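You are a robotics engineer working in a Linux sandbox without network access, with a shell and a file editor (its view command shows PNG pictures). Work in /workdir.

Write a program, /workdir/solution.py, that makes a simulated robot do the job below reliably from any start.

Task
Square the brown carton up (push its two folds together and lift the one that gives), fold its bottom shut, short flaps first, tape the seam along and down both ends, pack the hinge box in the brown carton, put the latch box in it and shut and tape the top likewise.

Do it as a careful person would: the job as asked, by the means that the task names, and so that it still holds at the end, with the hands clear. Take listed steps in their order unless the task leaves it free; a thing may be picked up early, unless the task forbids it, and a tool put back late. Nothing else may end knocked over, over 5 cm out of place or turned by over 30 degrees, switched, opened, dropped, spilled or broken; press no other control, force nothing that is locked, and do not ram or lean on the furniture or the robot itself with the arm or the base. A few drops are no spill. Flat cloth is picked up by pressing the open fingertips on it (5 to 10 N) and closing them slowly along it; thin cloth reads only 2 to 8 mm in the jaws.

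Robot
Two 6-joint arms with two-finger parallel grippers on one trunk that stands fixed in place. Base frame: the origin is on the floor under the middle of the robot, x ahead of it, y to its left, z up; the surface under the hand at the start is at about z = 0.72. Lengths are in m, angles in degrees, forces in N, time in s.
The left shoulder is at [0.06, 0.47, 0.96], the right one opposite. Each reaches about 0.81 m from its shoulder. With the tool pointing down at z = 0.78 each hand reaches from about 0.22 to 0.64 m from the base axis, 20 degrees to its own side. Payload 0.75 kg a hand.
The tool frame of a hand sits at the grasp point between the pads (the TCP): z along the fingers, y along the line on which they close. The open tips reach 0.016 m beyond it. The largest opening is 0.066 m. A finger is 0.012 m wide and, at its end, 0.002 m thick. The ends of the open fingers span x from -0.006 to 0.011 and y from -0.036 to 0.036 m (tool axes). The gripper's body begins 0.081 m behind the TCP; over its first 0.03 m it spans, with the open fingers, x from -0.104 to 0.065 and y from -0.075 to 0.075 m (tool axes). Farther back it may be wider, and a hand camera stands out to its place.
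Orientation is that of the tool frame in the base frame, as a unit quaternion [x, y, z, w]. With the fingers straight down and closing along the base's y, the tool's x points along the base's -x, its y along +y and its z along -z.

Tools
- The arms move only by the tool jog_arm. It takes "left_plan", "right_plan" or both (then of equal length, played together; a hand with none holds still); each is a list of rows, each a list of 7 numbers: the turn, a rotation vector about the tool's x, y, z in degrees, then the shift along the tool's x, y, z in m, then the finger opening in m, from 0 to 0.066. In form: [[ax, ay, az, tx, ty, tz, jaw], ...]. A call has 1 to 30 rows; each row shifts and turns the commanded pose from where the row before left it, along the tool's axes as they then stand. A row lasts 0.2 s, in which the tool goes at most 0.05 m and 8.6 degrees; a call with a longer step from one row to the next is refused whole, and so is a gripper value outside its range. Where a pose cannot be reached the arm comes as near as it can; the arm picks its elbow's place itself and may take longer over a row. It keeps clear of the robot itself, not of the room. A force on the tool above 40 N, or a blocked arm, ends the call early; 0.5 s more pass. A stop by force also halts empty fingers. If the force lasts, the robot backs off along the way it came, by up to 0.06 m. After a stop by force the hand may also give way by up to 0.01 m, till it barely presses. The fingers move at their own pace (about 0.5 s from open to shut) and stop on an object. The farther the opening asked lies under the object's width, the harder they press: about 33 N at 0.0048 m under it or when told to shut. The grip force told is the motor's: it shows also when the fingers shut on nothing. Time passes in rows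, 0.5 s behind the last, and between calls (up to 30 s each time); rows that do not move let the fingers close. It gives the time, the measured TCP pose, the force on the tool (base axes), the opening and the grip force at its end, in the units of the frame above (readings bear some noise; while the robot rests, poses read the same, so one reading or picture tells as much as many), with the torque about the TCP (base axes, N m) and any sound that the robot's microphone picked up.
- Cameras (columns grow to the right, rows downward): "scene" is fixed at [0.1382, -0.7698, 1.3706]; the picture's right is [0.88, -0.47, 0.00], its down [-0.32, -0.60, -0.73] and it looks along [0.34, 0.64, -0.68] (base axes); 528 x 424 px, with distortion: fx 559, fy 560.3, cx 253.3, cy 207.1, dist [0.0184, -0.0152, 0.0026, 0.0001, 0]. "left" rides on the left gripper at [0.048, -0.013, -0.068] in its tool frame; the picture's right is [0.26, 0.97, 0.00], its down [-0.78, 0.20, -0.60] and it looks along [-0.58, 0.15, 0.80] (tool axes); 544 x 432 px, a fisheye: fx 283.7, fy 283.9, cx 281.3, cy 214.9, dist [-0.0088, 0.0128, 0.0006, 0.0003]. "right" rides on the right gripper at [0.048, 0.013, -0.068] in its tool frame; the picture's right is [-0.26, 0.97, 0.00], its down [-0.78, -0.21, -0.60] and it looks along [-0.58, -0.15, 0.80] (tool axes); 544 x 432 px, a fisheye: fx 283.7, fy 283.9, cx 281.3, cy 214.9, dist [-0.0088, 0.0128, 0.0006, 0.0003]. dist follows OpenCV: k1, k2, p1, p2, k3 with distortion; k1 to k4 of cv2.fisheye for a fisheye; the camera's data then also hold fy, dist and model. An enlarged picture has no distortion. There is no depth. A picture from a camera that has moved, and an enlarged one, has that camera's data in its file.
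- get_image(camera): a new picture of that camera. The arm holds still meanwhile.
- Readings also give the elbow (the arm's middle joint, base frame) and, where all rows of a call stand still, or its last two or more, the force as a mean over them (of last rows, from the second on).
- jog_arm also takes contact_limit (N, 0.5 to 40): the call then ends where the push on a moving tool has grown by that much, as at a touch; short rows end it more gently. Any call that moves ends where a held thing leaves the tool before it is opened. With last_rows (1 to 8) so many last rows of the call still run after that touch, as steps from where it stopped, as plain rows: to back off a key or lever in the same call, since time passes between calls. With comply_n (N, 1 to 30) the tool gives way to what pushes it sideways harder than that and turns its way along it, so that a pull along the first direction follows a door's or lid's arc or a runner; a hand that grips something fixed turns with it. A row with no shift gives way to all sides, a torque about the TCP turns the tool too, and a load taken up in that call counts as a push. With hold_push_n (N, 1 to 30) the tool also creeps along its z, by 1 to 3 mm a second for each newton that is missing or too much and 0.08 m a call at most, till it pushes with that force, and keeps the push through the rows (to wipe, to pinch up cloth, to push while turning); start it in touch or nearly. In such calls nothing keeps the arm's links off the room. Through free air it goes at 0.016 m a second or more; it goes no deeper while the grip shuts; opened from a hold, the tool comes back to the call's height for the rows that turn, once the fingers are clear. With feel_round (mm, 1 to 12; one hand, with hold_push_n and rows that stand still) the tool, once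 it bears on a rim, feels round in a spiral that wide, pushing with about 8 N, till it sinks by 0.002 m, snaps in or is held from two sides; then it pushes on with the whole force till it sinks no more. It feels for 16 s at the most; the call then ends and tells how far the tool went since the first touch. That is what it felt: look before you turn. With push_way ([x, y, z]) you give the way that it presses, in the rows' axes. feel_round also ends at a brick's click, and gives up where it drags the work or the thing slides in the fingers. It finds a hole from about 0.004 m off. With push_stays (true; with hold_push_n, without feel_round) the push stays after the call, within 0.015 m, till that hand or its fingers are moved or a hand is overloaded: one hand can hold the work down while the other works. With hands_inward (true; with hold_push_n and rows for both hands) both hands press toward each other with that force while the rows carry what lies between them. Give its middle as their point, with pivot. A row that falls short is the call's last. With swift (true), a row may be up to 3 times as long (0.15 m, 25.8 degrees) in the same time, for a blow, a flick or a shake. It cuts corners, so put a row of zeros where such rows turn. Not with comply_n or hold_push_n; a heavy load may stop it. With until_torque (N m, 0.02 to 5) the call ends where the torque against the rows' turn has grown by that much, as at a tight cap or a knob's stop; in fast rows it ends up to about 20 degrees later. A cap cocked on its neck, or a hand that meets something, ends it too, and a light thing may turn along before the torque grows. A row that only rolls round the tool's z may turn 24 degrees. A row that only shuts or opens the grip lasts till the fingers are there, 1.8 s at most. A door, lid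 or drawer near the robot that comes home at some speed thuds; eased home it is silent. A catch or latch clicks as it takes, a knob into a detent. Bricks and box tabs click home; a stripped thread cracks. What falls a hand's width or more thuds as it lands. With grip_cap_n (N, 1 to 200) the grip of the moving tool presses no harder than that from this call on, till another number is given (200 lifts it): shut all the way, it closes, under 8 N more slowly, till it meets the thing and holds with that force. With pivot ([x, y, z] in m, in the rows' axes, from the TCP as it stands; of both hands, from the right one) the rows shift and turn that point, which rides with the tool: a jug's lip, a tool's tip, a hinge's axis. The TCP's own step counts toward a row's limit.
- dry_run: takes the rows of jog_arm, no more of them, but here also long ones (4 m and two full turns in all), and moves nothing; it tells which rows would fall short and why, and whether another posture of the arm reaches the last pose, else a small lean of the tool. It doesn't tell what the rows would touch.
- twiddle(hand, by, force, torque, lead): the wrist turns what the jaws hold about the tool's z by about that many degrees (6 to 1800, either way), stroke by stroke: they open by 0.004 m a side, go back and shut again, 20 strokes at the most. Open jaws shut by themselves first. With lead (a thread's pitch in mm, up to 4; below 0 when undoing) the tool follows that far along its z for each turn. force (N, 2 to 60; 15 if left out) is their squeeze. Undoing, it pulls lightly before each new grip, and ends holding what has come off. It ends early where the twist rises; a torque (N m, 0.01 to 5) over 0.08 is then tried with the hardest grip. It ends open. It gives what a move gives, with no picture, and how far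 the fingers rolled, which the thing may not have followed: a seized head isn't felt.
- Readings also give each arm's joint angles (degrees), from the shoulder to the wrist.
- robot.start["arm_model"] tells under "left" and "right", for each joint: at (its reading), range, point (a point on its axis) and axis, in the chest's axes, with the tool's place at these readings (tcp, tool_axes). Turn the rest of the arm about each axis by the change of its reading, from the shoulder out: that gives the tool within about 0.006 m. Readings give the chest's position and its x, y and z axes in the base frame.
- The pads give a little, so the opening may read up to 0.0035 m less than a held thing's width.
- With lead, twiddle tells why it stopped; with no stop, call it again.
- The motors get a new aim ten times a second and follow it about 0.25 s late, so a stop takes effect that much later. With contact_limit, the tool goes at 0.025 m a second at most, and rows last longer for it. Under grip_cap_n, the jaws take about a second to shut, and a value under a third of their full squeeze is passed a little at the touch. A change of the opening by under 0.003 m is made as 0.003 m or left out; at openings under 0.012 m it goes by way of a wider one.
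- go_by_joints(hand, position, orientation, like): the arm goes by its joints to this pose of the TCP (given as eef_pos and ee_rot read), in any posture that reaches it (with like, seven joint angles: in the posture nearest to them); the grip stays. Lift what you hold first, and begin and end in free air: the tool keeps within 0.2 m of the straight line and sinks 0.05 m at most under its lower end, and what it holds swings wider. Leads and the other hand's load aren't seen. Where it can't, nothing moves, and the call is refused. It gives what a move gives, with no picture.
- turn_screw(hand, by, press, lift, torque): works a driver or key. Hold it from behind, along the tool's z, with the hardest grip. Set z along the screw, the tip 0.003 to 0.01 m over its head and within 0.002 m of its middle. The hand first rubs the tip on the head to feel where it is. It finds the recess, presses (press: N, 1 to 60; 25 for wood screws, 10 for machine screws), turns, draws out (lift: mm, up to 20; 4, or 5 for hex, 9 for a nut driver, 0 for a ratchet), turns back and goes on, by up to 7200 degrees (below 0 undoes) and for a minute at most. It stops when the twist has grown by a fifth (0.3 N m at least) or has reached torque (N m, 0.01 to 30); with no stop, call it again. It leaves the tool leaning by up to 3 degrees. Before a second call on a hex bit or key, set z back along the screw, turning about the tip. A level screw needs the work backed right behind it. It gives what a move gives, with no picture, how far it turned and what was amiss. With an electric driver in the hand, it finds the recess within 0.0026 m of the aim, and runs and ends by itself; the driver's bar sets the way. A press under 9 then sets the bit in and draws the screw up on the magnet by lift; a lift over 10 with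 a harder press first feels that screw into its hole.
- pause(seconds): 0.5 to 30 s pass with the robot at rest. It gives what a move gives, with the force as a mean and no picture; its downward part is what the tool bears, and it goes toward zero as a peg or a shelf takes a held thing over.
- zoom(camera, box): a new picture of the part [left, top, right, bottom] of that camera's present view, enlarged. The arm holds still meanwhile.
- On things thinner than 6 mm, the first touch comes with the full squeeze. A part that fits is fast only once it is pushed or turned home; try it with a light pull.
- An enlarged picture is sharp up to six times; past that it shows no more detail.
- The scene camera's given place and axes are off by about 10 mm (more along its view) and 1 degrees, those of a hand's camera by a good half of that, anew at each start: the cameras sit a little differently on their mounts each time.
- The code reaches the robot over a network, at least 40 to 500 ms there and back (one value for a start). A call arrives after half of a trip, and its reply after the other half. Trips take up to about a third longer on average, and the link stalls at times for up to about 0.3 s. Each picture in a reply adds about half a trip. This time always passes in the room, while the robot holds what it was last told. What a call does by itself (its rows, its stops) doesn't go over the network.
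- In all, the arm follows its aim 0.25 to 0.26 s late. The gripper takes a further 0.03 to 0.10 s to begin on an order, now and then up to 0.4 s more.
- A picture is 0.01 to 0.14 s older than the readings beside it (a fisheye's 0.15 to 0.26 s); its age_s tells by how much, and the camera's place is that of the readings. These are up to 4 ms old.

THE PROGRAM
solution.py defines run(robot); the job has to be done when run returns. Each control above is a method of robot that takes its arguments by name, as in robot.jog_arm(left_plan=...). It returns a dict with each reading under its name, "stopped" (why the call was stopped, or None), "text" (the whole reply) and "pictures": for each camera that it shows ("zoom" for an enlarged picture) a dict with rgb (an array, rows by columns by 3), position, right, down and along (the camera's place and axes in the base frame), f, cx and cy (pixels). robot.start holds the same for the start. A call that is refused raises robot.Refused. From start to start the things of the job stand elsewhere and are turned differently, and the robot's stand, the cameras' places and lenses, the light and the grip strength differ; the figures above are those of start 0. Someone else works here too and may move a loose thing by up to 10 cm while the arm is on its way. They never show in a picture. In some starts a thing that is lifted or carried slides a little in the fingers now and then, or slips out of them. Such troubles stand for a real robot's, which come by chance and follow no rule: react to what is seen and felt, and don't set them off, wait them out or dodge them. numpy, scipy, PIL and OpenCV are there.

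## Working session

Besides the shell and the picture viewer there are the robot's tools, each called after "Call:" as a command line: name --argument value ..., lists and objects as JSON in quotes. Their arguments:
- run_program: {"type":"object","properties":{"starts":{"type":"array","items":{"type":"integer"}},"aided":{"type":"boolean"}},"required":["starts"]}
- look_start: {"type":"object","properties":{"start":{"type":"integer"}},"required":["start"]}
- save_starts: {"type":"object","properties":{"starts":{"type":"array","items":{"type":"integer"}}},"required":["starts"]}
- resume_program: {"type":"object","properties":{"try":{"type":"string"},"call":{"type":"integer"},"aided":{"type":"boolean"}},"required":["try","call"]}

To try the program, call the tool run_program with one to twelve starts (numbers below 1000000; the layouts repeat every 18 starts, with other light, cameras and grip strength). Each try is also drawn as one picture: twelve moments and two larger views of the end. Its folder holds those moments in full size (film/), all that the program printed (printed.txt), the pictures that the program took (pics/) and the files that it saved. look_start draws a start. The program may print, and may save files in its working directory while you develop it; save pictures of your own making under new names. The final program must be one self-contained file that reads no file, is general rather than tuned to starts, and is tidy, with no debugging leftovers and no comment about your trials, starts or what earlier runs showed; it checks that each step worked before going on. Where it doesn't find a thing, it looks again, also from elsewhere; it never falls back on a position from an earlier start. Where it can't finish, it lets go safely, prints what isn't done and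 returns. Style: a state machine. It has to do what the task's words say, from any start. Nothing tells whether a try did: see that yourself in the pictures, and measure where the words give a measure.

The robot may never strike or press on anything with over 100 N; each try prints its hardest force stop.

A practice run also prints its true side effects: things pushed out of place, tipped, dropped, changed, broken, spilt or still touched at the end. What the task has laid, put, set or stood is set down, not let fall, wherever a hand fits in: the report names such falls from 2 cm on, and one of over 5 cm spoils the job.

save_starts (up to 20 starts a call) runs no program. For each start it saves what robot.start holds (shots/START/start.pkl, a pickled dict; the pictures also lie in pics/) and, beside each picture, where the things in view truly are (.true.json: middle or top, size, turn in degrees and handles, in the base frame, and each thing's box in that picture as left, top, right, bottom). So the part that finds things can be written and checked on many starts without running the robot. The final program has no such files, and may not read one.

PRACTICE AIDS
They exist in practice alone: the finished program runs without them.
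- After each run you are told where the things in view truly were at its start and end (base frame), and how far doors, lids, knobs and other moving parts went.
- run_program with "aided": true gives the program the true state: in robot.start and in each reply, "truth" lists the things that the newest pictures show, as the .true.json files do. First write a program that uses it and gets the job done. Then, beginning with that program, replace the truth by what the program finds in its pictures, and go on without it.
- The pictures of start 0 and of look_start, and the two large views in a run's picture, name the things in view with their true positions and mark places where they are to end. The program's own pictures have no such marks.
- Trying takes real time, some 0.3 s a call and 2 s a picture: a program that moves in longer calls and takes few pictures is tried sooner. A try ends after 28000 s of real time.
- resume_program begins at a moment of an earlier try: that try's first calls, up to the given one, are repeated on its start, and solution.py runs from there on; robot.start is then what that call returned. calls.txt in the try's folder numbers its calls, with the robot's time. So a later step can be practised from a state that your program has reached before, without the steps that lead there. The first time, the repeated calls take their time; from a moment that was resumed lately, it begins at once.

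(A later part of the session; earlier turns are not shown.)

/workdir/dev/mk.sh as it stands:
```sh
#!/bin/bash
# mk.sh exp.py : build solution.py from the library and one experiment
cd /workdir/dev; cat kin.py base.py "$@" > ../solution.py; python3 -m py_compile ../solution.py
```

View /tmp/a.png

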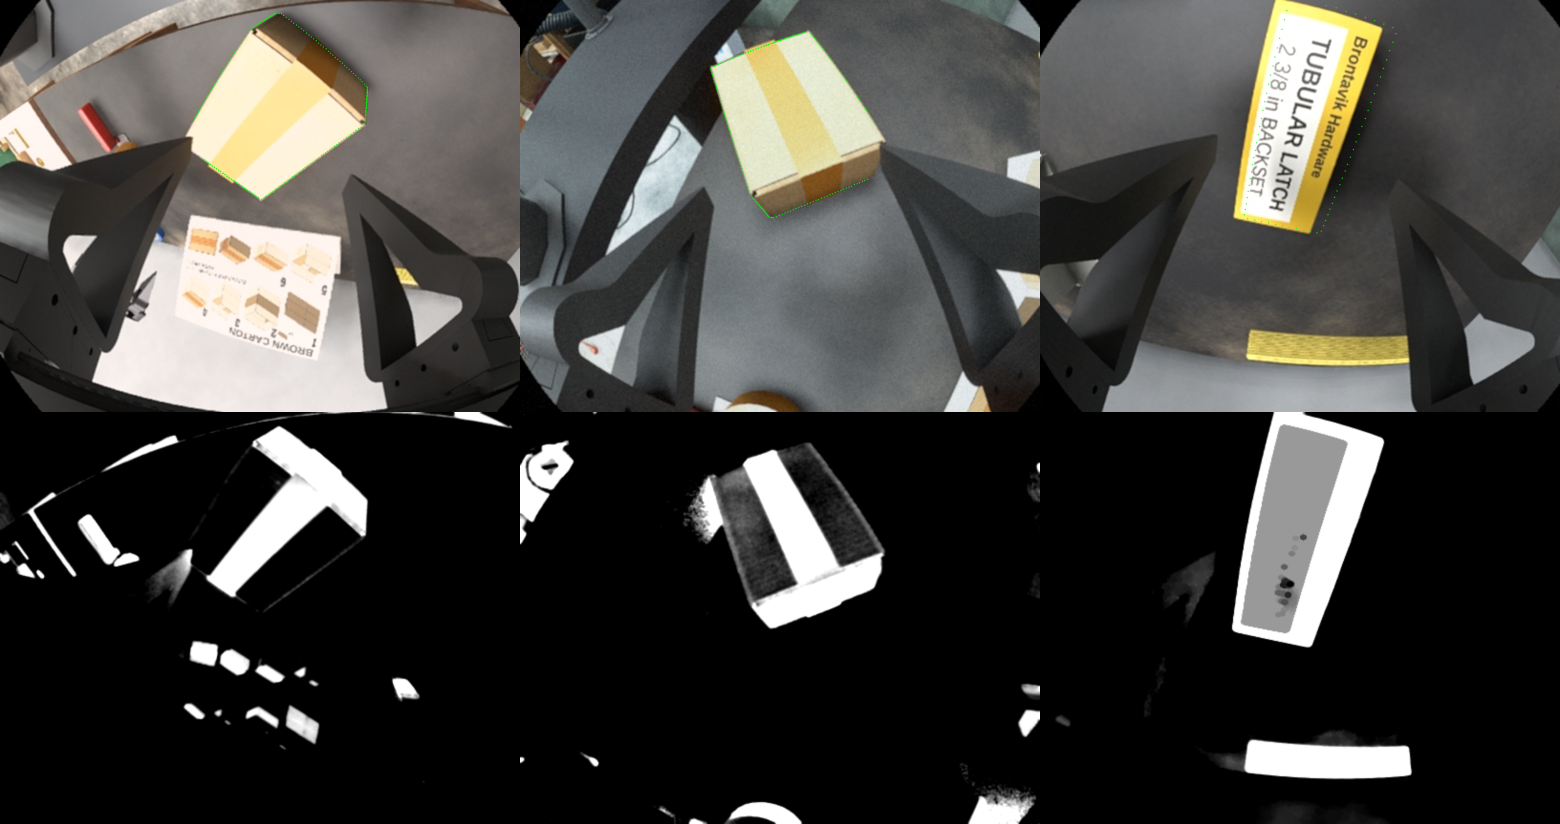

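```bash
cd /workdir/fin; ls; wc -l m*.py; cat mk.sh; cat cfg.py
```

```text
H.py
L.sh
S.sh
V.py
Z.py
cfg.py
dev0.py
dev1.py
ed.py
geo.py
lib.py
m1_geom.py
m2_arms.py
m3_view.py
m4_shape.py
m5_fit.py
m6_views.py
m7_hands.py
m8_skills.py
m9_job.py
mk.sh
old
reg_again.py
reg_loc.py
sim.py
t.py
t1.py
t10.py
t11.py
t12.py
t13.py
t14.py
t2.py
t3.py
t4.py
t5.py
t6.py
t7.py
t8.py
t9.py
views.py
x1.py
x10.py
x2.py
x3.py
x4.py
x5.py
x6.py
x7.py
x8.py
x9.py
  180 m1_geom.py
  182 m2_arms.py
   62 m3_view.py
  173 m4_shape.py
  357 m5_fit.py
   51 m6_views.py
  153 m7_hands.py
  357 m8_skills.py
  318 m9_job.py
 1833 total
#!/bin/bash
cd /workdir/fin; cat m[0-9]_*.py "$@" > ../solution.py; python3 -m py_compile ../solution.py
CFG.update()
```

```bash
cd /workdir/fin; cat m1_*.py m2_*.py m3_*.py
```

```text
"""Sets up a flat carton, shuts and tapes its bottom, packs two boxes in it, and shuts and tapes its top.

Lengths are in metres, angles in degrees and forces in newtons. A pose is a 4 x 4 matrix in the base frame.
"""
import itertools
import math
from collections import Counter
from dataclasses import dataclass, field, replace
from enum import Enum

import cv2
import numpy as np
from scipy.ndimage import map_coordinates
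from scipy.spatial.transform import Rotation


class StepFailed(Exception):
    """A step did not do what it should; it may be tried again."""


# ---------------------------------------------------------------- geometry

TABLE = 0.72
UP = np.array([0.0, 0.0, 1.0])


def unit(v):
    v = np.asarray(v, float)
    return v / np.maximum(np.linalg.norm(v, axis=-1, keepdims=True), 1e-12)


def sin(angle):
    return math.sin(math.radians(angle))


def cos(angle):
    return math.cos(math.radians(angle))


def wrap(angle, period=360.0):
    return (angle + period / 2) % period - period / 2


def rx(angle):
    c, s = cos(angle), sin(angle)
    return np.array([[1, 0, 0], [0, c, -s], [0, s, c]])


def ry(angle):
    c, s = cos(angle), sin(angle)
    return np.array([[c, 0, s], [0, 1, 0], [-s, 0, c]])


def rz(angle):
    c, s = cos(angle), sin(angle)
    return np.array([[c, -s, 0], [s, c, 0], [0, 0, 1]])


def turned(vector):
    return Rotation.from_rotvec(vector, degrees=True).as_matrix()


def turn_of(axes):
    return Rotation.from_matrix(axes).as_rotvec(degrees=True)


def pose(point=(0, 0, 0), axes=np.eye(3)):
    result = np.eye(4)
    result[:3, :3], result[:3, 3] = axes, point
    return result


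def on_table(place):
    """The frame of a place (x, y, heading) on the table."""
    return pose([place[0], place[1], TABLE], rz(place[2]))


def inverse(frame):
    return pose(-frame[:3, :3].T @ frame[:3, 3], frame[:3, :3].T)


def apply(frame, points):
    return np.asarray(points, float) @ frame[:3, :3].T + frame[:3, 3]


def shifted(frame, by):
    return pose(frame[:3, 3] + by, frame[:3, :3])


def raised(frame, by):
    return shifted(frame, UP * by)


def backed(frame, by):
    """A hand's pose drawn back along its fingers."""
    return frame @ pose([0, 0, -by])


def blend(a, b, share):
    return pose(a[:3, 3] + (b[:3, 3] - a[:3, 3]) * share,
                a[:3, :3] @ turned(turn_of(a[:3, :3].T @ b[:3, :3]) * share))


def apart(a, b):
    """The distance and the angle between two poses."""
    cosine = (np.trace(a[:3, :3].T @ b[:3, :3]) - 1) / 2
    return np.array([np.linalg.norm(b[:3, 3] - a[:3, 3]), math.degrees(math.acos(min(1, max(-1, cosine))))])


def near(place, other, distance, angle):
    return math.dist(place[:2], other[:2]) < distance and abs(wrap(place[2] - other[2])) < angle


def pointing(z, y):
    """Hand axes with the fingers along z, closing as nearly along y as can be."""
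    z = unit(z)
    x = unit(np.cross(y, z))
    return np.column_stack([x, np.cross(z, x), z])


# ---------------------------------------------------------------- kinematics

SIDE = {'left': 1, 'right': -1}
LIMITS = np.array([[-175, 175], [-104, 70], [2, 178], [-175, 175], [-105, 126], [-175, 175]], float)
UPPER_ARM, FOREARM, HAND, CRANK = 0.30594, 0.3, 0.1997, 11.31
FLANGE = ry(90)
DOWN = pointing([0, 0, -1], [0, 1, 0])
TIP = (0.0025, 0, 0.016)
OPEN, SHUT = 0.066, 0.0


def at(point, axes, spot=TIP):
    """The pose with these axes that brings a spot of the hand, by default the fingertips, to the point."""
    return pose(np.asarray(point, float) - axes @ spot, axes)


def shoulder(hand):
    return np.array([0.06, 0.47 * SIDE[hand], 0.96])


def chain(hand, q):
    """The frames after each of the six joints, and that of the tool."""
    s = SIDE[hand]
    frames = [pose(shoulder(hand), rz(-s * q[0]))]
    for point, axes in (([0, 0, 0], ry(q[1])), ([0.06, 0, 0.3], ry(q[2] - 90)), ([0.2, 0, 0], rx(-s * q[3])),
                        ([0.1, 0, 0], ry(q[4])), ([0.1047, 0, 0], rx(-s * q[5])), ([HAND - 0.1047, 0, 0], FLANGE)):
        frames.append(frames[-1] @ pose(point, axes))
    return frames


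def forward(hand, q):
    return chain(hand, q)[-1]


def stretch(hand, target):
    """From the shoulder to the wrist."""
    return target[:3, 3] - HAND * target[:3, 2] - shoulder(hand)


def joints(hand, target, like=None):
    """Joint angles for a tool pose, elbow up, with the wrist bent forward or as near as can be to other angles."""
    s, wrist = SIDE[hand], stretch(hand, target)
    d = np.linalg.norm(wrist)
    if d > UPPER_ARM + FOREARM - 1e-4:
        raise StepFailed(f'a pose lies out of reach of the {hand} hand')
    heading = math.degrees(math.atan2(wrist[1], wrist[0]))
    at_shoulder = math.degrees(math.acos((UPPER_ARM ** 2 + d * d - FOREARM ** 2) / (2 * UPPER_ARM * d)))
    at_elbow = math.degrees(math.acos((UPPER_ARM ** 2 + FOREARM ** 2 - d * d) / (2 * UPPER_ARM * FOREARM)))
    lift = math.degrees(math.atan2(math.hypot(*wrist[:2]), wrist[2])) - at_shoulder - CRANK
    elbow = 180 - at_elbow + CRANK
    m = (rz(heading) @ ry(lift + elbow - 90)).T @ target[:3, :3] @ FLANGE.T
    twist, bend, roll = np.degrees([math.atan2(m[1, 0], -m[2, 0]), math.acos(min(1, max(-1, m[0, 0]))),
                                    math.atan2(m[0, 1], m[0, 2])])
    q = np.array([-s * heading, lift, elbow, -s * twist, bend, -s * roll])
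    if like is None:
        return q
    postures = [like + wrap(v - like) for v in (q, q * [1, 1, 1, 1, -1, 1] + [0, 0, 0, 180, 0, 180])]
    return min(postures, key=lambda v: np.abs(v - like).sum())


# ---------------------------------------------------------------- the arms

FRICTION = np.array([0.155, 0.45, 0.29, 0.125, 0.25, 0.19])  # degrees by which each joint trails its command
FRICTION_UNDER_LOAD = np.array([0, 0.075, 0.027, 0.125, 0, 0])  # more of that for each N m of weight
SAG = np.array([0, 0.08, -0.03, 0.2, 0.16, 0])  # degrees for each N m of the arm's own weight
SOFTNESS = np.array([0.23, 0.42, 0.18, 0.7, 0.3, 3.0])  # degrees for each N m from outside
NO_FORCE = np.zeros(3)
ROWS = 30  # the most that one call takes


class Arm:
    """What is known of one arm. Its joint angles and poses are true ones: readings with the known errors undone."""

    def __init__(self, hand, reply):
        self.hand = hand
        self.offset, self.stand = np.zeros(6), pose()
        self.update(reply)
        self.mount = inverse(self.pose) @ told_pose(reply['pictures'][hand])
        self.jaw = min(self.gap, OPEN)
        self.contact = TIP
        self.load = None
        self.take_stock()

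    def update(self, reply):
        read = pose(reply[f'{self.hand}_eef_pos'], Rotation.from_quat(reply[f'{self.hand}_ee_rot']).as_matrix())
        self.reading = joints(self.hand, read, np.delete(reply[f'{self.hand}_joint angles'], 2))
        self.gap = max(float(reply[f'{self.hand}_finger_gap']), 0.0)
        self.torque = np.array(reply[f'{self.hand}_ft_torque'])

    def take_stock(self):
        """Starts afresh from where the arm stands, as the robot does after a stop."""
        self.goal, self.command = self.q, forward(self.hand, self.reading)
        self.drag, self.push = np.zeros(6), NO_FORCE

    def set_errors(self, offset, stand, mount):
        self.goal = self.goal + offset - self.offset
        self.offset, self.stand, self.mount = offset, stand, mount

    @property
    def q(self):
        return self.reading + self.offset

    @property
    def pose(self):
        return self.stand @ forward(self.hand, self.q)

    @property
    def aim(self):
        return self.stand @ forward(self.hand, self.goal)

    @property
    def empty(self):
        return self.gap < 0.008

    def joints(self, target):
        return target if target.ndim == 1 else joints(self.hand, inverse(self.stand) @ target)

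    def command_for(self, q, push):
        """The command that brings the soft, rubbing joints to q, with the hand pushing as asked."""
        frames, s = chain(self.hand, q), SIDE[self.hand]
        points = np.array([frame[:3, 3] for frame in frames[:6]])
        axes = np.array([frame[:3, k] * sign for frame, k, sign in zip(frames, (2, 1, 1, 0, 1, 0), (-s, 1, 1, -s, 1, -s))])

        def torque(force, point):
            return (np.cross(point - points, force) * axes).sum(1)

        own = (torque(-10 * UP, apply(frames[-1], [0, 0, -0.1])) * [0, 1, 1, 1, 1, 0]
               + torque(-UP, points[4]) * [0, 8, 5, 0, 0, 0] + torque(-UP, points[2]) * [0, 7, 0, 0, 0, 0])
        outer = torque(push, apply(frames[-1], self.contact))
        if self.load:
            outer += torque(self.load.weight * UP, apply(frames[-1] @ inverse(self.load.grip), self.load.thing.middle))
        lead = self.drag * (FRICTION + np.abs(own) * FRICTION_UNDER_LOAD) - own * SAG + outer * SOFTNESS
        return forward(self.hand, q - self.offset + lead)

    def row(self, q, push):
        """The row of a plan that leads on to q."""
        self.drag = np.clip(self.drag + (q - self.goal) / 0.25, -1, 1)
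        target = self.command_for(q, push)
        target = blend(self.command, target, 1 / max(1, *(apart(self.command, target) / [0.049, 8.5])))
        change = inverse(self.command) @ target
        self.goal, self.command, self.push = q, target, push
        return [*map(float, turn_of(change[:3, :3])), *map(float, change[:3, 3]), float(self.jaw)]

    def between(self, start, end, share, like):
        """Joint angles on the way to a pose (in a straight line) or to other joint angles (by the joints)."""
        if end.ndim == 1:
            return start + (end - start) * share
        return joints(self.hand, blend(forward(self.hand, start), inverse(self.stand) @ end, share), like)


class Arms:
    """Moves the two arms along paths, and takes pictures with their cameras."""

    def __init__(self, robot):
        self.robot = robot
        self.arm = {hand: Arm(hand, robot.start) for hand in SIDE}

    def __getitem__(self, hand):
        return self.arm[hand]

    def call(self, control, **arguments):
        try:
            reply = getattr(self.robot, control)(**arguments)
        except self.robot.Refused as refusal:
            raise StepFailed(f'the robot refused: {refusal}') from refusal
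        if 'left_eef_pos' in reply:
            for arm in self.arm.values():
                arm.update(reply)
        return reply

    def plan(self, paths, step, turn):
        """Joint angles, row by row, that take the hands through their paths in step with each other."""
        rows = {hand: [self[hand].goal] for hand in paths}
        for i in range(max(map(len, paths.values()))):
            legs = {hand: (rows[hand][-1], path[min(i, len(path) - 1)]) for hand, path in paths.items()}
            count = 1
            for hand, leg in legs.items():
                way = [forward(hand, self[hand].between(*leg, share, leg[0])) for share in np.linspace(0, 1, 7)]
                count = max(count, *(math.ceil(max(6 * apart(a, b) / [step, turn]) - 1e-6) for a, b in zip(way, way[1:])))
            for hand, leg in legs.items():
                for j in range(1, count + 1):
                    rows[hand].append(self[hand].between(*leg, j / count, rows[hand][-1]))
        for hand, angles in rows.items():
            readings = np.array(angles) - self[hand].offset
            if (readings < LIMITS[:, 0]).any() or (readings > LIMITS[:, 1]).any():
                raise StepFailed(f'a path leads beyond a joint limit of the {hand} arm')
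        return {hand: angles[1:] for hand, angles in rows.items()}

    def move(self, paths=None, jaw=None, push=None, step=0.03, turn=7.0, hold=0, free=False):
        """Moves the hands through their paths: lists of poses or of joint angles.

        The push of a hand grows evenly to the given force. free says that the path ends in free air, so that the
        place where the arm comes to rest tells what the command has to make up for.
        """
        paths, jaw, push = dict(paths or {}), jaw or {}, push or {}
        for hand in (*jaw, *push):
            paths.setdefault(hand, [self[hand].goal])
        rows = self.plan(paths, step, turn)
        moving = len(next(iter(rows.values())))
        pushes = {hand: (self[hand].push, np.asarray(push.get(hand, self[hand].push), float)) for hand in rows}
        for hand, opening in jaw.items():
            self[hand].jaw = opening
        for first in range(0, moving + hold, ROWS):
            plans = {}
            for hand, angles in rows.items():
                before, after = pushes[hand]
                indices = [min(i, moving - 1) for i in range(first, min(first + ROWS, moving + hold))]
                plans[f'{hand}_plan'] = [self[hand].row(angles[i], before + (after - before) * (i + 1) / moving)
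                                         for i in indices]
            reply = self.call('jog_arm', **plans)
            if reply['stopped']:
                for hand in rows:
                    self[hand].take_stock()
                raise StepFailed(f'the arm was stopped: {reply["stopped"]}')
        for arm in map(self.arm.get, rows):
            if arm.load and arm.empty:
                raise StepFailed(f'the {arm.load.thing.name} has slipped out')
            if free:
                arm.command = blend(arm.command, arm.command_for(arm.q, arm.push), 0.6)

    def swing(self, paths, **how):
        """Moves the hands through free air by their joints."""
        self.move({hand: [self[hand].joints(end) for end in path] for hand, path in paths.items()},
                  **{'step': 0.04, 'turn': 8.0, 'free': True, **how})

    def settle(self, *hands):
        """Makes up for what the hands, in free air, lack of their aim."""
        goals = {hand: [self[hand].goal] for hand in hands}
        for arm in map(self.arm.get, hands):
            arm.goal = arm.q + 0.15 * (arm.goal - arm.q)
            arm.command = arm.command_for(arm.goal, arm.push)
        self.move(goals, hold=1)

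    def pause(self, seconds):
        self.call('pause', seconds=seconds)

    def picture(self, hand):
        picture = self.call('get_image', camera=hand)['pictures'][hand]
        arm = self[hand]
        return View(hand, picture, arm.reading, arm.pose, arm.mount, arm.gap)


# ---------------------------------------------------------------- pictures

def told_pose(picture):
    u, _, v = np.linalg.svd(np.column_stack([picture['right'], picture['down'], picture['along']]))
    return pose(picture['position'], u @ v)


def pierced(origin, rays, solids):
    """How far along each ray it enters the nearest solid (infinity if none). A solid is six planes: n.p <= d."""
    rate = np.einsum('rk,spk->rsp', rays, solids[..., :3]) + 1e-12
    crossing = (solids[..., 3] - solids[..., :3] @ origin) / rate
    enter = np.where(rate < 0, crossing, 0).max(-1)
    leave = np.where(rate > 0, crossing, np.inf).min(-1)
    return np.where(enter < leave, enter, np.inf).min(-1)


def fingers(gap, margin=0.004):
    """The two fingers as solids in the tool frame."""
    return np.array([[[0, 0, 1, 0.016 + margin], [0, 0, -1, 0.09], [1, 0, 0.2, 0.014 + margin],
                      [-1, 0, 0.24, 0.01 + margin], [0, -s, 0, -gap / 2 + margin], [0, s, 0.5, gap / 2 + 0.011 + margin]]
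                     for s in (1, -1)])


class View:
    """A picture of a hand's fisheye camera, with the joint readings at which it was taken."""

    def __init__(self, hand, picture, reading, tool, mount, gap):
        self.hand, self.reading, self.tool, self.mount, self.gap = hand, reading, tool, mount, gap
        self.rgb = np.asarray(picture['rgb'])
        self.focal = np.array([picture['f'], picture['fy']])
        self.centre = np.array([picture['cx'], picture['cy']])
        self.bend = np.array(picture['dist'], float)
        self.layers = {}

    @property
    def pose(self):
        return self.tool @ self.mount

    def widening(self, angle):
        k, square = self.bend, angle * angle
        return 1 + square * (k[0] + square * (k[1] + square * (k[2] + square * k[3])))

    def pixels(self, points, camera=None):
        local = apply(inverse(self.pose if camera is None else camera), points)
        across = np.maximum(np.hypot(local[..., 0], local[..., 1]), 1e-9)
        angle = np.arctan2(across, local[..., 2])
        return local[..., :2] * (angle * self.widening(angle) / across)[..., None] * self.focal + self.centre

    def on_level(self, pixel, z):
        """Where the ray of a pixel meets a level plane."""
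        plane = (np.asarray(pixel, float) - self.centre) / self.focal
        angle = np.linalg.norm(plane) / self.widening(np.linalg.norm(plane))
        ray = self.pose[:3, :3] @ [*unit(plane) * math.sin(angle), math.cos(angle)]
        return self.pose[:3, 3] + ray * (z - self.pose[2, 3]) / min(ray[2], -1e-3)

    def shows(self, points):
        """Which points lie in the picture and are not behind the fingers."""
        pixels = self.pixels(points)
        inside = ((pixels > 4) & (pixels < np.array(self.rgb.shape[1::-1]) - 5)).all(-1)
        inside &= np.linalg.norm(pixels - self.centre, axis=-1) < 1.02 * self.focal[0]
        rays = apply(inverse(self.tool), points) - self.mount[:3, 3]
        return inside & (pierced(self.mount[:3, 3], rays, fingers(self.gap)) > 1)
```

```bash
cd /workdir/fin; cat m4_*.py m5_*.py
```

```text
# ---------------------------------------------------------------- shapes of the things
# A shape is a list of blocks, each a pose and three half sizes.

CARD = 0.0035
LONG, SHORT = 0.11, 0.075  # half the inner length and width of the carton
LONG_HINGE, SHORT_HINGE = 0.0455, 0.042  # from the middle of a wall to the hinges of its flaps
FLAP = 0.076
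END = LONG + CARD  # the outer face of an end wall
FLAT, SQUARE = 2.0, 90.0  # the angle between two walls
UPRIGHT, FOLDED = (0, 0, 0, 0), (90, 90, 90, 90)


def carton(frame, shear, upper=UPRIGHT, lower=UPRIGHT):
    """x runs along the seam, z through the tube. The flaps, at +x, -x, +y and -y, turn inward from 0."""
    across = np.array([-cos(shear), sin(shear), 0])
    length = np.array([1.0, 0, 0])
    walls = ((length * LONG, across, SHORT, SHORT_HINGE), (-length * LONG, -across, SHORT, SHORT_HINGE),
             (across * SHORT, -length, LONG, LONG_HINGE), (-across * SHORT, length, LONG, LONG_HINGE))
    blocks = []
    for (middle, along, half, hinge), *angles in zip(walls, upper, lower):
        inward = np.cross(UP, along)
        wall = frame @ pose(middle - inward * CARD / 2, np.column_stack([along, inward, UP]))
        blocks.append((wall, (half, CARD / 2, hinge)))
        for end, angle in zip((1, -1), angles):
            flap = wall @ pose([0, 0, end * hinge], rx(-end * angle)) @ pose([0, 0, end * FLAP / 2])
            blocks.append((flap, (half - 0.003, CARD / 2, FLAP / 2)))
    return blocks


def lying(values, far_flaps=UPRIGHT):
    """The carton on a long wall: x, y, heading, shear."""
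    return carton(on_table(values) @ pose([0, 0, CARD + SHORT * sin(values[3])], rx(90)), values[3], lower=far_flaps)


def flat(values):
    return lying([*values[:3], FLAT])


ON_SIDE, ON_FLAPS, ON_BOTTOM = SHORT + CARD, LONG_HINGE + FLAP, LONG_HINGE + CARD / 2  # heights of the carton's middle


@dataclass(frozen=True)
class Carton:
    """The carton as it was seen, or as it is expected after a step. The angles are those of its upper flaps."""
    place: tuple
    height: float
    shear: float = SQUARE
    shorts: tuple = (0, 0)
    longs: tuple = (0, 0)
    shut: bool = False

    @property
    def mouth(self):
        return raised(on_table(self.place), self.height + SHORT_HINGE)

    @property
    def values(self):
        return np.array([*self.place, self.shear, *self.shorts, *self.longs], float)

    def sheared(self, shear):
        """The carton with the wall that it lies on in the same place, at another angle."""
        x, y, _ = apply(on_table(self.place), [SHORT * (cos(self.shear) - cos(shear)), 0, 0])
        return replace(self, place=(x, y, self.place[2]), shear=shear)

    def shape(self, values):
        if self.height == ON_SIDE:
            return lying(values[:4], FOLDED if self.shut else UPRIGHT)
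        lower = UPRIGHT if self.height == ON_FLAPS else FOLDED
        return carton(raised(on_table(values), self.height), values[3], FOLDED if self.shut else values[4:], lower)


@dataclass(frozen=True)
class Thing:
    """A loose thing, and how it lies on the table. Things of the same name are equal."""
    name: str
    colour: str = field(compare=False)
    size: tuple = field(default=None, compare=False)
    place: tuple = field(default=None, compare=False)
    tipped: bool = field(default=False, compare=False)

    def frame(self, place=None):
        return raised(on_table(self.place if place is None else place), self.height / 2)

    def shape(self, place=None):
        return self.parts(self.frame(place))


class Box(Thing):
    """x runs along it. Tipped, it lies on a narrow side."""
    hand, opening, weight, middle = 'left', OPEN, 0, (0, 0, 0)

    @property
    def width(self):
        return self.size[2 if self.tipped else 1]

    @property
    def height(self):
        return self.size[1 if self.tipped else 2]

    def parts(self, frame):
        return [(frame, np.array([self.size[0], self.width, self.height]) / 2)]


class Gun(Thing):
    """x runs from the handle to the roller. Tipped, it lies on its roll with the side plate up."""
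    hand, opening, weight, middle = 'right', 0.06, 4.5, (0.02, 0, 0)
    width, height = 0.022, 0.058

    def parts(self, frame):
        """What shows red: the hub of the roll, or the part of it beside the plate, and the handle."""
        if self.tipped:
            return [(frame @ pose([0.0355, -0.033, 0.02]), (0.02, 0.009, 1e-4)),
                    (frame @ pose([-0.0975, 0.017, 0.003]), (0.054, 0.0105, 0.014))]
        hub = [(frame @ pose([0.0355, 0.009, 0.0255], rz(angle)), (0.036, 0.0072, 1e-4)) for angle in np.arange(8) * 22.5]
        return hub + [(frame @ pose([-0.0885, -0.017, 0.001]), (0.063, 0.0105, 0.014))]


HINGE_BOX, LATCH_BOX = BOXES = Box('hinge box', 'blue', (0.09, 0.048, 0.028)), Box('latch box', 'yellow', (0.115, 0.045, 0.034))
GUN = Gun('tape gun', 'red')


def solids_of(blocks):
    result = np.empty((len(blocks), 6, 4))
    for planes, (frame, half) in zip(result, blocks):
        planes[:, :3] = np.vstack([frame[:3, :3].T, -frame[:3, :3].T])
        planes[:, 3] = planes[:, :3] @ frame[:3, 3] + np.tile(half, 2)
    return result


@dataclass
class Outline:
    """Points on the edges of a shape, each fixed to one of its blocks."""
    block: np.ndarray
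    local: np.ndarray
    outward: np.ndarray

    def __getitem__(self, chosen):
        return Outline(self.block[chosen], self.local[chosen], self.outward[chosen])

    def points(self, blocks):
        frames = np.array([frame for frame, _ in blocks])[self.block]
        return np.einsum('nij,nj->ni', frames[:, :3, :3], self.local) + frames[:, :3, 3]


def rims(blocks, eye, spacing=0.007):
    """The outlines of the blocks, each taken by itself."""
    owner, local, outward = [], [], []
    for index, (frame, half) in enumerate(blocks):
        seen_from = apply(inverse(frame), eye)
        for k in range(3):
            count, i, j = int(2 * half[k] / spacing), (k + 1) % 3, (k + 2) % 3
            for a, b in ((1, 1), (1, -1), (-1, 1), (-1, -1)):
                if count and (a * seen_from[i] > half[i]) != (b * seen_from[j] > half[j]):
                    points = np.zeros((count, 3))
                    points[:, i], points[:, j] = a * half[i], b * half[j]
                    points[:, k] = ((np.arange(count) + 0.5) / count * 2 - 1) * half[k]
                    normal = np.zeros(3)
                    normal[i], normal[j] = points[0, j] - seen_from[j], seen_from[i] - points[0, i]
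                    normal = frame[:3, :3] @ unit(normal) * np.sign(normal @ points[0])
                    owner += [index] * count
                    local.append(points)
                    outward += [normal] * count
    return Outline(np.array(owner), np.vstack(local), np.array(outward))


def outline(blocks, eye, spacing=0.007):
    """The edges of a shape that stand against the background."""
    edges, solids = rims(blocks, eye, spacing), solids_of(blocks)
    for margin in (0.007, 0.0003):
        edges = edges[np.isinf(pierced(eye, edges.points(blocks) + edges.outward * margin - eye, solids))]
    return edges


# ---------------------------------------------------------------- fitting shapes to pictures

def ramp(value, low, high):
    return np.clip((value - low) / (high - low), 0, 1)


def layer(view, colour):
    """How much each pixel has of a colour, from 0 to 1. Grey things, the table above all, set the white balance."""
    if not view.layers:
        rgb = cv2.GaussianBlur(view.rgb.astype(np.float32), (0, 0), 0.7)
        grey = rgb[(rgb.min(2) > 35) & (rgb.max(2) < 220) & (rgb.min(2) > 0.72 * rgb.max(2))]
        r, g, b = np.moveaxis(rgb * (np.median(grey[:, 1:2] / grey, 0) if len(grey) else 1), 2, 0)

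        def over(one, other):
            return (one - other) / (one + other + 30)

        def filled(tint):
            return cv2.morphologyEx(tint, cv2.MORPH_CLOSE, cv2.getStructuringElement(cv2.MORPH_ELLIPSE, (7, 7)))

        card, blue, white = ramp(over(r, b), 0.06, 0.16), ramp(over(b, r), 0.1, 0.22), ramp(rgb.max(2), 175, 215)
        by_blue = cv2.dilate(blue, np.ones((31, 31)))
        view.layers = {'bright': (rgb[..., 0] + rgb[..., 1]) / 300,
                       'reddish': np.log(r + 25),
                       'bluish': np.log(b + 25),
                       'card': card,
                       'lit card': np.maximum(card, white),
                       'yellow': filled(np.maximum(card, 0.6 * white * (1 - by_blue))),
                       'blue': filled(np.maximum(blue, 0.6 * white * by_blue)),
                       'red': filled(ramp(over(r, g), 0.08, 0.2) * ramp(over(g, b), 0.13, 0.07)),
                       'pure yellow': ramp(over(g, b) - over(r, g), 0.13, 0.2),
                       'pure blue': blue}
    return view.layers[colour]


def lookup(image, pixels, order=1):
    return map_coordinates(image, [pixels[..., 1], pixels[..., 0]], order=order, prefilter=False)


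@dataclass
class Match:
    """Where the points of an outline were found in a picture, and how many were looked for."""
    edges: Outline
    pixels: np.ndarray
    normals: np.ndarray
    sought: int

    def misses(self, view, blocks):
        return ((view.pixels(self.edges.points(blocks)) - self.pixels) * self.normals).sum(1)


def match(view, blocks, colour, radius):
    """Looks across the outline, so many pixels to each side, for the place where the colour ends."""
    edges = outline(blocks, view.pose[:3, 3])
    edges = edges[view.shows(edges.points(blocks))]
    points = edges.points(blocks)
    pixels = view.pixels(points)
    normals = unit(view.pixels(points + edges.outward * 1e-3) - pixels)
    steps = np.arange(-radius - 2, radius + 2.1, 0.5)
    profile = lookup(layer(view, colour), pixels[:, None] + normals[:, None] * steps[:, None])
    drop, steps = profile[:, :-6] - profile[:, 6:], steps[3:-3]
    best = 1 + np.argmax((drop * (1 - 0.3 * np.abs(steps) / radius))[:, 1:-1], 1)
    before, peak, after = (drop[np.arange(len(best)), best + i] for i in (-1, 0, 1))
    along = steps[best] + 0.25 * np.clip((before - after) / np.minimum(before - 2 * peak + after, -1e-6), -1, 1)
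    found = peak > 0.3
    return Match(edges[found], (pixels + normals * along[:, None])[found], normals[found], len(found))


def solve(misses, values, expected, spread, tolerance):
    """One robust least-squares step; the values are drawn toward the expected ones as their spread allows."""
    now, step = misses(values), np.zeros(len(values))
    slope = np.column_stack([(misses(values + 1e-3 * nudge) - now) / 1e-3 for nudge in np.diag(spread)])
    for scale in tolerance * np.array([4, 2, 1, 1, 1]):
        weighted = slope.T / (1 + ((now + slope @ step) / scale) ** 2)
        step = -np.linalg.solve(weighted @ slope + np.eye(len(values)), weighted @ now + (values - expected) / spread)
    return values + step * spread


def agreement(view, blocks, colour, radius=2):
    """How many points of the outline lie on an edge in the picture, and how many are in view."""
    found = match(view, blocks, colour, radius)
    return np.array([(np.abs(found.misses(view, blocks)) < radius).sum(), found.sought])


def refine(shape, values, spread, views, colour, radii):
    values = expected = np.array(values, float)
    for radius in radii:
        matches = [match(view, shape(values), colour, radius) for view in views]

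        def misses(trial):
            blocks = shape(trial)
            return np.concatenate([found.misses(view, blocks) for view, found in zip(views, matches)])

        values = solve(misses, values, expected, np.array(spread), max(0.7, radius / 4))
    return values


def contrast(view, blocks, colour, margin, shifts=np.zeros((1, 3))):
    """For each shift of a shape: by how much more the colour shows just inside its outline than just outside."""
    edges = outline(blocks, view.pose[:3, 3])
    edges = edges[::max(1, len(edges.block) // 60)]
    points = edges.points(blocks) + shifts[:, None]
    inner, outer = (lookup(layer(view, colour), view.pixels(points + edges.outward * side), 0) for side in (-margin, margin))
    return (inner - outer).mean(1)


def search(shape, values, views, colour, reach, turn, margin):
    """The best place on a grid within that reach and turn of the given one, and its score."""
    radius = max(np.linalg.norm(frame[:2, 3] - values[:2]) + max(half) for frame, half in shape(values))
    steps = np.linspace(-reach, reach, 2 * math.ceil(reach / margin / 1.3) + 1)
    shifts = np.array([(x, y, 0) for x in steps for y in steps])
    best = (-1, values)
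    for by in np.linspace(-turn, turn, 2 * math.ceil(math.radians(turn) * radius / margin / 1.3) + 1):
        trial = np.array(values, float)
        trial[2] += by
        scores = np.mean([contrast(view, shape(trial), colour, margin, shifts) for view in views], 0)
        trial[:2] += shifts[scores.argmax(), :2]
        if scores.max() > best[0]:
            best = (scores.max(), trial)
    return best


def patches(view, colour, z, count=3):
    """Where the largest patches of a colour would lie at that height, if that is on the table."""
    _, _, sizes, middles = cv2.connectedComponentsWithStats((layer(view, colour) > 0.5).astype(np.uint8))
    points = [view.on_level(middles[1 + i], z) for i in np.argsort(-sizes[1:, 4]) if sizes[1 + i, 4] > 40]
    return [point[:2] for point in points if 0.1 < point[0] < 0.72 and abs(point[1]) < 0.85][:count]


def settled(thing, view, place, radius):
    """The thing fitted near a place; the share of its outline that is in view, and the share of that on an edge."""
    thing = replace(thing, place=tuple(refine(thing.shape, place, [0.02, 0.02, 10], [view], thing.colour, (8, 5, 3))))
    on_edge, in_view = agreement(view, thing.shape(), thing.colour, radius)
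    return thing, in_view / len(outline(thing.shape(), view.pose[:3, 3]).block), on_edge / max(in_view, 1)


def narrowed(thing, view, place):
    return search(thing.shape, place, [view], thing.colour, 0.01, 10, 0.004)[1]


def locate(thing, view):
    """The thing as it lies anywhere on the table; None unless the view shows most of it."""
    if thing == GUN:
        seeds, reach, turn = [(*point, 0) for point in patches(view, 'red', TABLE + 0.04, 2)], 0.1, 180
    else:
        seeds, reach, turn = [(x, y, 0) for x in np.arange(0.22, 0.7, 0.14) for y in np.arange(-0.3, 0.5, 0.14)], 0.07, 90
    best, found = 0.65, None
    for stance, doubt in ((replace(thing, tipped=False), 0), (replace(thing, tipped=True), 0.1)):
        rough = [search(stance.shape, seed, [view], thing.colour, reach, turn, 0.009) for seed in seeds]
        for score, place in sorted(rough, key=lambda one: -one[0])[:3]:
            if score > 0.2 and best < 0.85:
                fitted, in_view, on_edge = settled(stance, view, narrowed(stance, view, place), 3)
                if in_view > 0.85 and on_edge - doubt > best:
                    best, found = on_edge - doubt, fitted
        if best >= 0.85:
            break
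    return found


def locate_again(thing, view, reach):
    """The thing seen from close by; it must still lie within that reach of its place."""
    _, place = search(thing.shape, thing.place, [view], thing.colour, reach, 12, 0.009)
    fits = [settled(thing, view, start, 5) for start in (thing.place, narrowed(thing, view, place))]
    fitted, in_view, on_edge = max(fits, key=lambda fit: fit[2] * math.sqrt(fit[1]))
    if in_view < 0.4 or on_edge < 0.6 or not near(fitted.place, thing.place, reach + 0.003, 15):
        raise StepFailed(f'the {thing.name} is not where it was')
    return fitted


def locate_held(thing, view, grip):
    """The hand's pose in the frame of the thing that it holds, which may have slid or turned between the pads."""
    def shape(values):
        return thing.parts(view.tool @ pose([values[0], 0, values[1]], ry(values[2])) @ inverse(grip))

    slides = np.array([(x, 0, z) for x in np.linspace(-0.018, 0.018, 13) for z in np.linspace(-0.009, 0.018, 10)])
    turns = np.arange(-21, 22, 3)
    scores = np.array([contrast(view, shape([0, 0, turn]), thing.colour, 0.003, slides @ view.tool[:3, :3].T) for turn in turns])
    scores -= 0.002 * np.abs(turns)[:, None] + 3 * np.linalg.norm(slides, axis=1)
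    turn, slide = np.unravel_index(scores.argmax(), scores.shape)
    values = refine(shape, [*slides[slide, ::2], turns[turn]], [0.01, 0.01, 5], [view], thing.colour, (16, 10, 6))
    on_edge, in_view = agreement(view, shape(values), thing.colour, 7)
    if on_edge <= 0.5 * in_view:
        raise StepFailed(f'the {thing.name} does not sit in the jaws as it should')
    return grip @ inverse(pose([values[0], 0, values[1]], ry(values[2])))


def shows_inside(view, mouth, box):
    """Whether a box's colour shows within the mouth of the carton."""
    points = apply(mouth, [(x, y, -0.02) for x in np.arange(-0.104, 0.105, 0.002) for y in np.arange(-0.07, 0.071, 0.002)])
    return lookup(layer(view, f'pure {box.colour}'), view.pixels(points[view.shows(points)])).sum() * 0.002 ** 2 > 4e-5


def locate_flat(view, expected):
    score, place = rough_flat(view)
    if score < 0.35:
        raise StepFailed('the flat carton is not in view')
    place[2] = expected[2] + wrap(place[2] - expected[2], 180)
    return refine(flat_faces, place, [0.02, 0.02, 10], [view], 'bright', (8, 5, 3))


def check_flat(view, place):
    on_edge, in_view = agreement(view, flat_faces(place), 'card', 9)
    if on_edge <= 0.5 * in_view:
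        raise StepFailed('the flat carton is not where it was')


def sharpness(view, edges, blocks):
    """For each edge point in view, from 0 to 1: how much the picture changes across it, with card on its inner side."""
    edges = edges[view.shows(edges.points(blocks))]
    points = edges.points(blocks)
    pixels = view.pixels(points)
    normals = unit(view.pixels(points + edges.outward * 1e-3) - pixels)
    across = pixels[:, None] + normals[:, None] * np.arange(-3, 2.1)[:, None]
    change = np.max([np.ptp(lookup(layer(view, tone), across), axis=1) for tone in ('reddish', 'bluish')], 0)
    return ramp(change, 0.06, 0.25) * ramp(lookup(layer(view, 'lit card'), pixels - 5 * normals), 0, 0.5)


def flap_evidence(view, blocks, index):
    """How well the three free edges of one of the carton's upper flaps show. Seen edge on, a flap tells nothing."""
    flap, eye = blocks[index:index + 1], view.pose[:3, 3]
    facing = abs(unit(apply(inverse(flap[0][0]), eye))[1])
    edges = rims(flap, eye)
    edges = edges[edges.local[:, 2] > 0.008 - FLAP / 2]
    edges = edges[pierced(eye, edges.points(flap) + edges.outward * 5e-4 - eye, solids_of(blocks)) > 0.99]
    return (sharpness(view, edges, flap) - 0.55).sum() * ramp(facing, 0.08, 0.2)


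def fit_carton(views, guess, reach, turn):
    """Fits the carton in one stance. Returns how sharply its outline shows, from 0 to 1, and the carton."""
    values, spread = guess.values, [0.02, 0.02, 10, 10]
    for reach, turn, margin in ((reach, turn, 0.016), (0.012, 5, 0.006)):
        _, values = search(guess.shape, values, views, 'card', reach, turn, margin)
    values = refine(guess.shape, values, spread + [10] * 4, views, 'card', (12, 8, 5, 3))
    if guess.height != ON_SIDE and not guess.shut:
        for flap in (2, 3, 0, 1):
            def evidence(angle):
                blocks = guess.shape([*values[:4 + flap], angle, *values[5 + flap:]])
                return sum(flap_evidence(view, blocks, 3 * flap + 1) for view in views) - 0.05 * abs(angle - guess.values[4 + flap])

            values[4 + flap] = max(range(-60, 91, 3), key=evidence)
        values = refine(guess.shape, values, spread + [1] * 4, views, 'card', (6, 3))
    blocks = guess.shape(values)
    quality = np.concatenate([sharpness(view, outline(blocks, view.pose[:3, 3]), blocks) for view in views]).mean()
    return quality, replace(guess, place=tuple(values[:3]), shear=values[3], shorts=tuple(values[4:6]), longs=tuple(values[6:]))


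def locate_carton(views, guesses):
    """The carton as it stands, if it fits one of the guesses, at its place or up to a hand's width away."""
    for reach, turn in ((0.03, 10), (0.13, 60)):
        best = (0.8, None)
        for guess in guesses:
            best = max(best, fit_carton(views, guess, reach, turn), key=lambda one: one[0])
            if best[0] > 0.92:
                break
        if best[0] > 0.86 or reach > 0.1:
            return best[1]


def tape_tints(views, mouth):
    """By how much the seam, and the left and right ends below it, are yellower than the card beside them."""
    def band(view, x, z):
        points = apply(mouth, [(x, y, z) for y in (-0.007, 0.007, -0.045, 0.045)])
        pixels, shown = view.pixels(points), view.shows(points)
        tints = lookup(layer(view, 'reddish'), pixels) - lookup(layer(view, 'bluish'), pixels)
        return tints[:2].min() - tints[2:][shown[2:]].min() if shown[:2].all() and shown[2:].any() else -1

    seam = min(max(band(view, x, 0.005) for view in views) for x in np.linspace(-0.095, 0.095, 9))
    return seam, *(min(band(view, side * END, z) for z in (-0.012, -0.028)) for view, side in zip(views, SIDE.values()))


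# ---------------------------------------------------------------- finding the arms' offsets

def flat_faces(values):
    """The faces of the flat carton that look up; its cut edges are too dark to count."""
    return [(frame @ pose([0, np.sign(frame[2, 1]) * half[1], 0]), (half[0], 1e-5, half[2])) for frame, half in flat(values)]


def slot_darkness(views, place):
    """The slots between the flaps lie off the middle, and so tell the flat carton's two ends apart."""
    along = np.array([(LONG - SHORT, side * y, 0.0115) for side in (1, -1) for y in np.arange(0.055, 0.115, 0.01)])
    points = apply(on_table(place), along[:, None] + np.arange(-0.008, 0.0081, 0.002)[:, None] * [1, 0, 0])
    dips = [np.ptp(lookup(layer(view, 'bright'), view.pixels(points[view.shows(points[:, 4])])), axis=1) for view in views]
    return np.concatenate(dips).sum()


def rough_flat(view):
    """A score and a place for the flat carton from a single view."""
    for seed in patches(view, 'card', TABLE + 0.01, 1):
        _, place = search(flat_faces, (*seed, 90), [view], 'card', 0.14, 90, 0.02)
        return search(flat_faces, place, [view], 'card', 0.02, 6, 0.008)
    return 0, None


class Calibration:
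    """Each arm's joint offsets and the small errors of its stand and its camera, found from views of the flat carton."""

    # For each hand: six offsets, the camera's shift and turn, the stand's shift and tilt. Last: how far light bleeds.
    SPREAD = [2, 2, 2, 3, 3, 3, 0.004, 0.004, 0.004, 0.5, 0.5, 0.5, 0.002, 0.002, 0.003, 0.4, 0.4] * 2 + [0.5]

    def __init__(self, mounts):
        self.mounts = dict(mounts)
        self.values = np.zeros(len(self.SPREAD))
        self.rounds = []

    def errors(self, hand, values):
        """The joint offsets, the stand's true pose and the camera's true mount."""
        own = values[:34].reshape(2, 17)[list(SIDE).index(hand)]
        stand = pose(shoulder(hand) + own[12:15], turned([*own[15:], 0])) @ pose(-shoulder(hand))
        return own[:6], stand, self.mounts[hand] @ pose(own[6:9], turned(own[9:12]))

    def correct(self, views, values):
        errors = {hand: self.errors(hand, values) for hand in SIDE}
        for view in views:
            offset, stand, view.mount = errors[view.hand]
            view.tool = stand @ forward(view.hand, view.reading + offset)

    def improve(self, rounds, values, tolerance):
        def misses(trial):
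            result = []
            for (views, matches), place in zip(rounds, trial[35:].reshape(-1, 3)):
                self.correct(views, trial)
                blocks = flat_faces(place)
                result += [found.misses(view, blocks) + trial[34] for view, found in zip(views, matches)]
            return np.concatenate(result)

        expected = np.concatenate([np.zeros(35), values[35:]])
        values = solve(misses, values, expected, np.array(self.SPREAD + [0.1, 0.1, 30] * len(rounds)), tolerance)
        self.correct(rounds[-1][0], values)
        return values

    def add(self, views):
        """Takes in views of the flat carton lying in one place, and returns that place."""
        rough = [rough_flat(view) for view in views]
        places = [place for score, place in rough if score > 0.35]
        if len(places) < len(views) / 2:
            raise StepFailed('the flat carton is not in view')
        place = min(places, key=lambda one: sum(math.dist(one[:2], other[:2]) + abs(wrap(one[2] - other[2], 180)) / 300
                                                for other in places))
        guesses = [[*own[:2], place[2] + wrap(own[2] - place[2], 180)] if score > 0.35 else place for score, own in rough]
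        matches = [match(view, flat_faces(guess), 'bright', 10) for view, guess in zip(views, guesses)]
        values = np.concatenate([self.values, place])
        for tolerance in (10, 4):
            values = self.improve([*self.rounds, (views, matches)], values, tolerance)
        for radius in (14, 8, 4, 3, 2):
            if radius == 3 and slot_darkness(views, values[-3:] + [0, 0, 180]) > slot_darkness(views, values[-3:]):
                values[-1] += 180
            matches = [match(view, flat_faces(values[-3:]), 'bright', radius) for view in views]
            values = self.improve([*self.rounds, (views, matches)], values, max(0.6, radius / 4))
        counts = np.array([agreement(view, flat_faces(values[-3:]), 'bright') for view in views])
        if (counts[:, 0] < 0.5 * counts[:, 1]).any():
            raise StepFailed('the views of the flat carton do not agree')
        for view in views:
            view.layers.clear()
        self.values = values
        self.rounds.append((views, matches))
        return np.array([*values[-3:-1], wrap(values[-1])])
```

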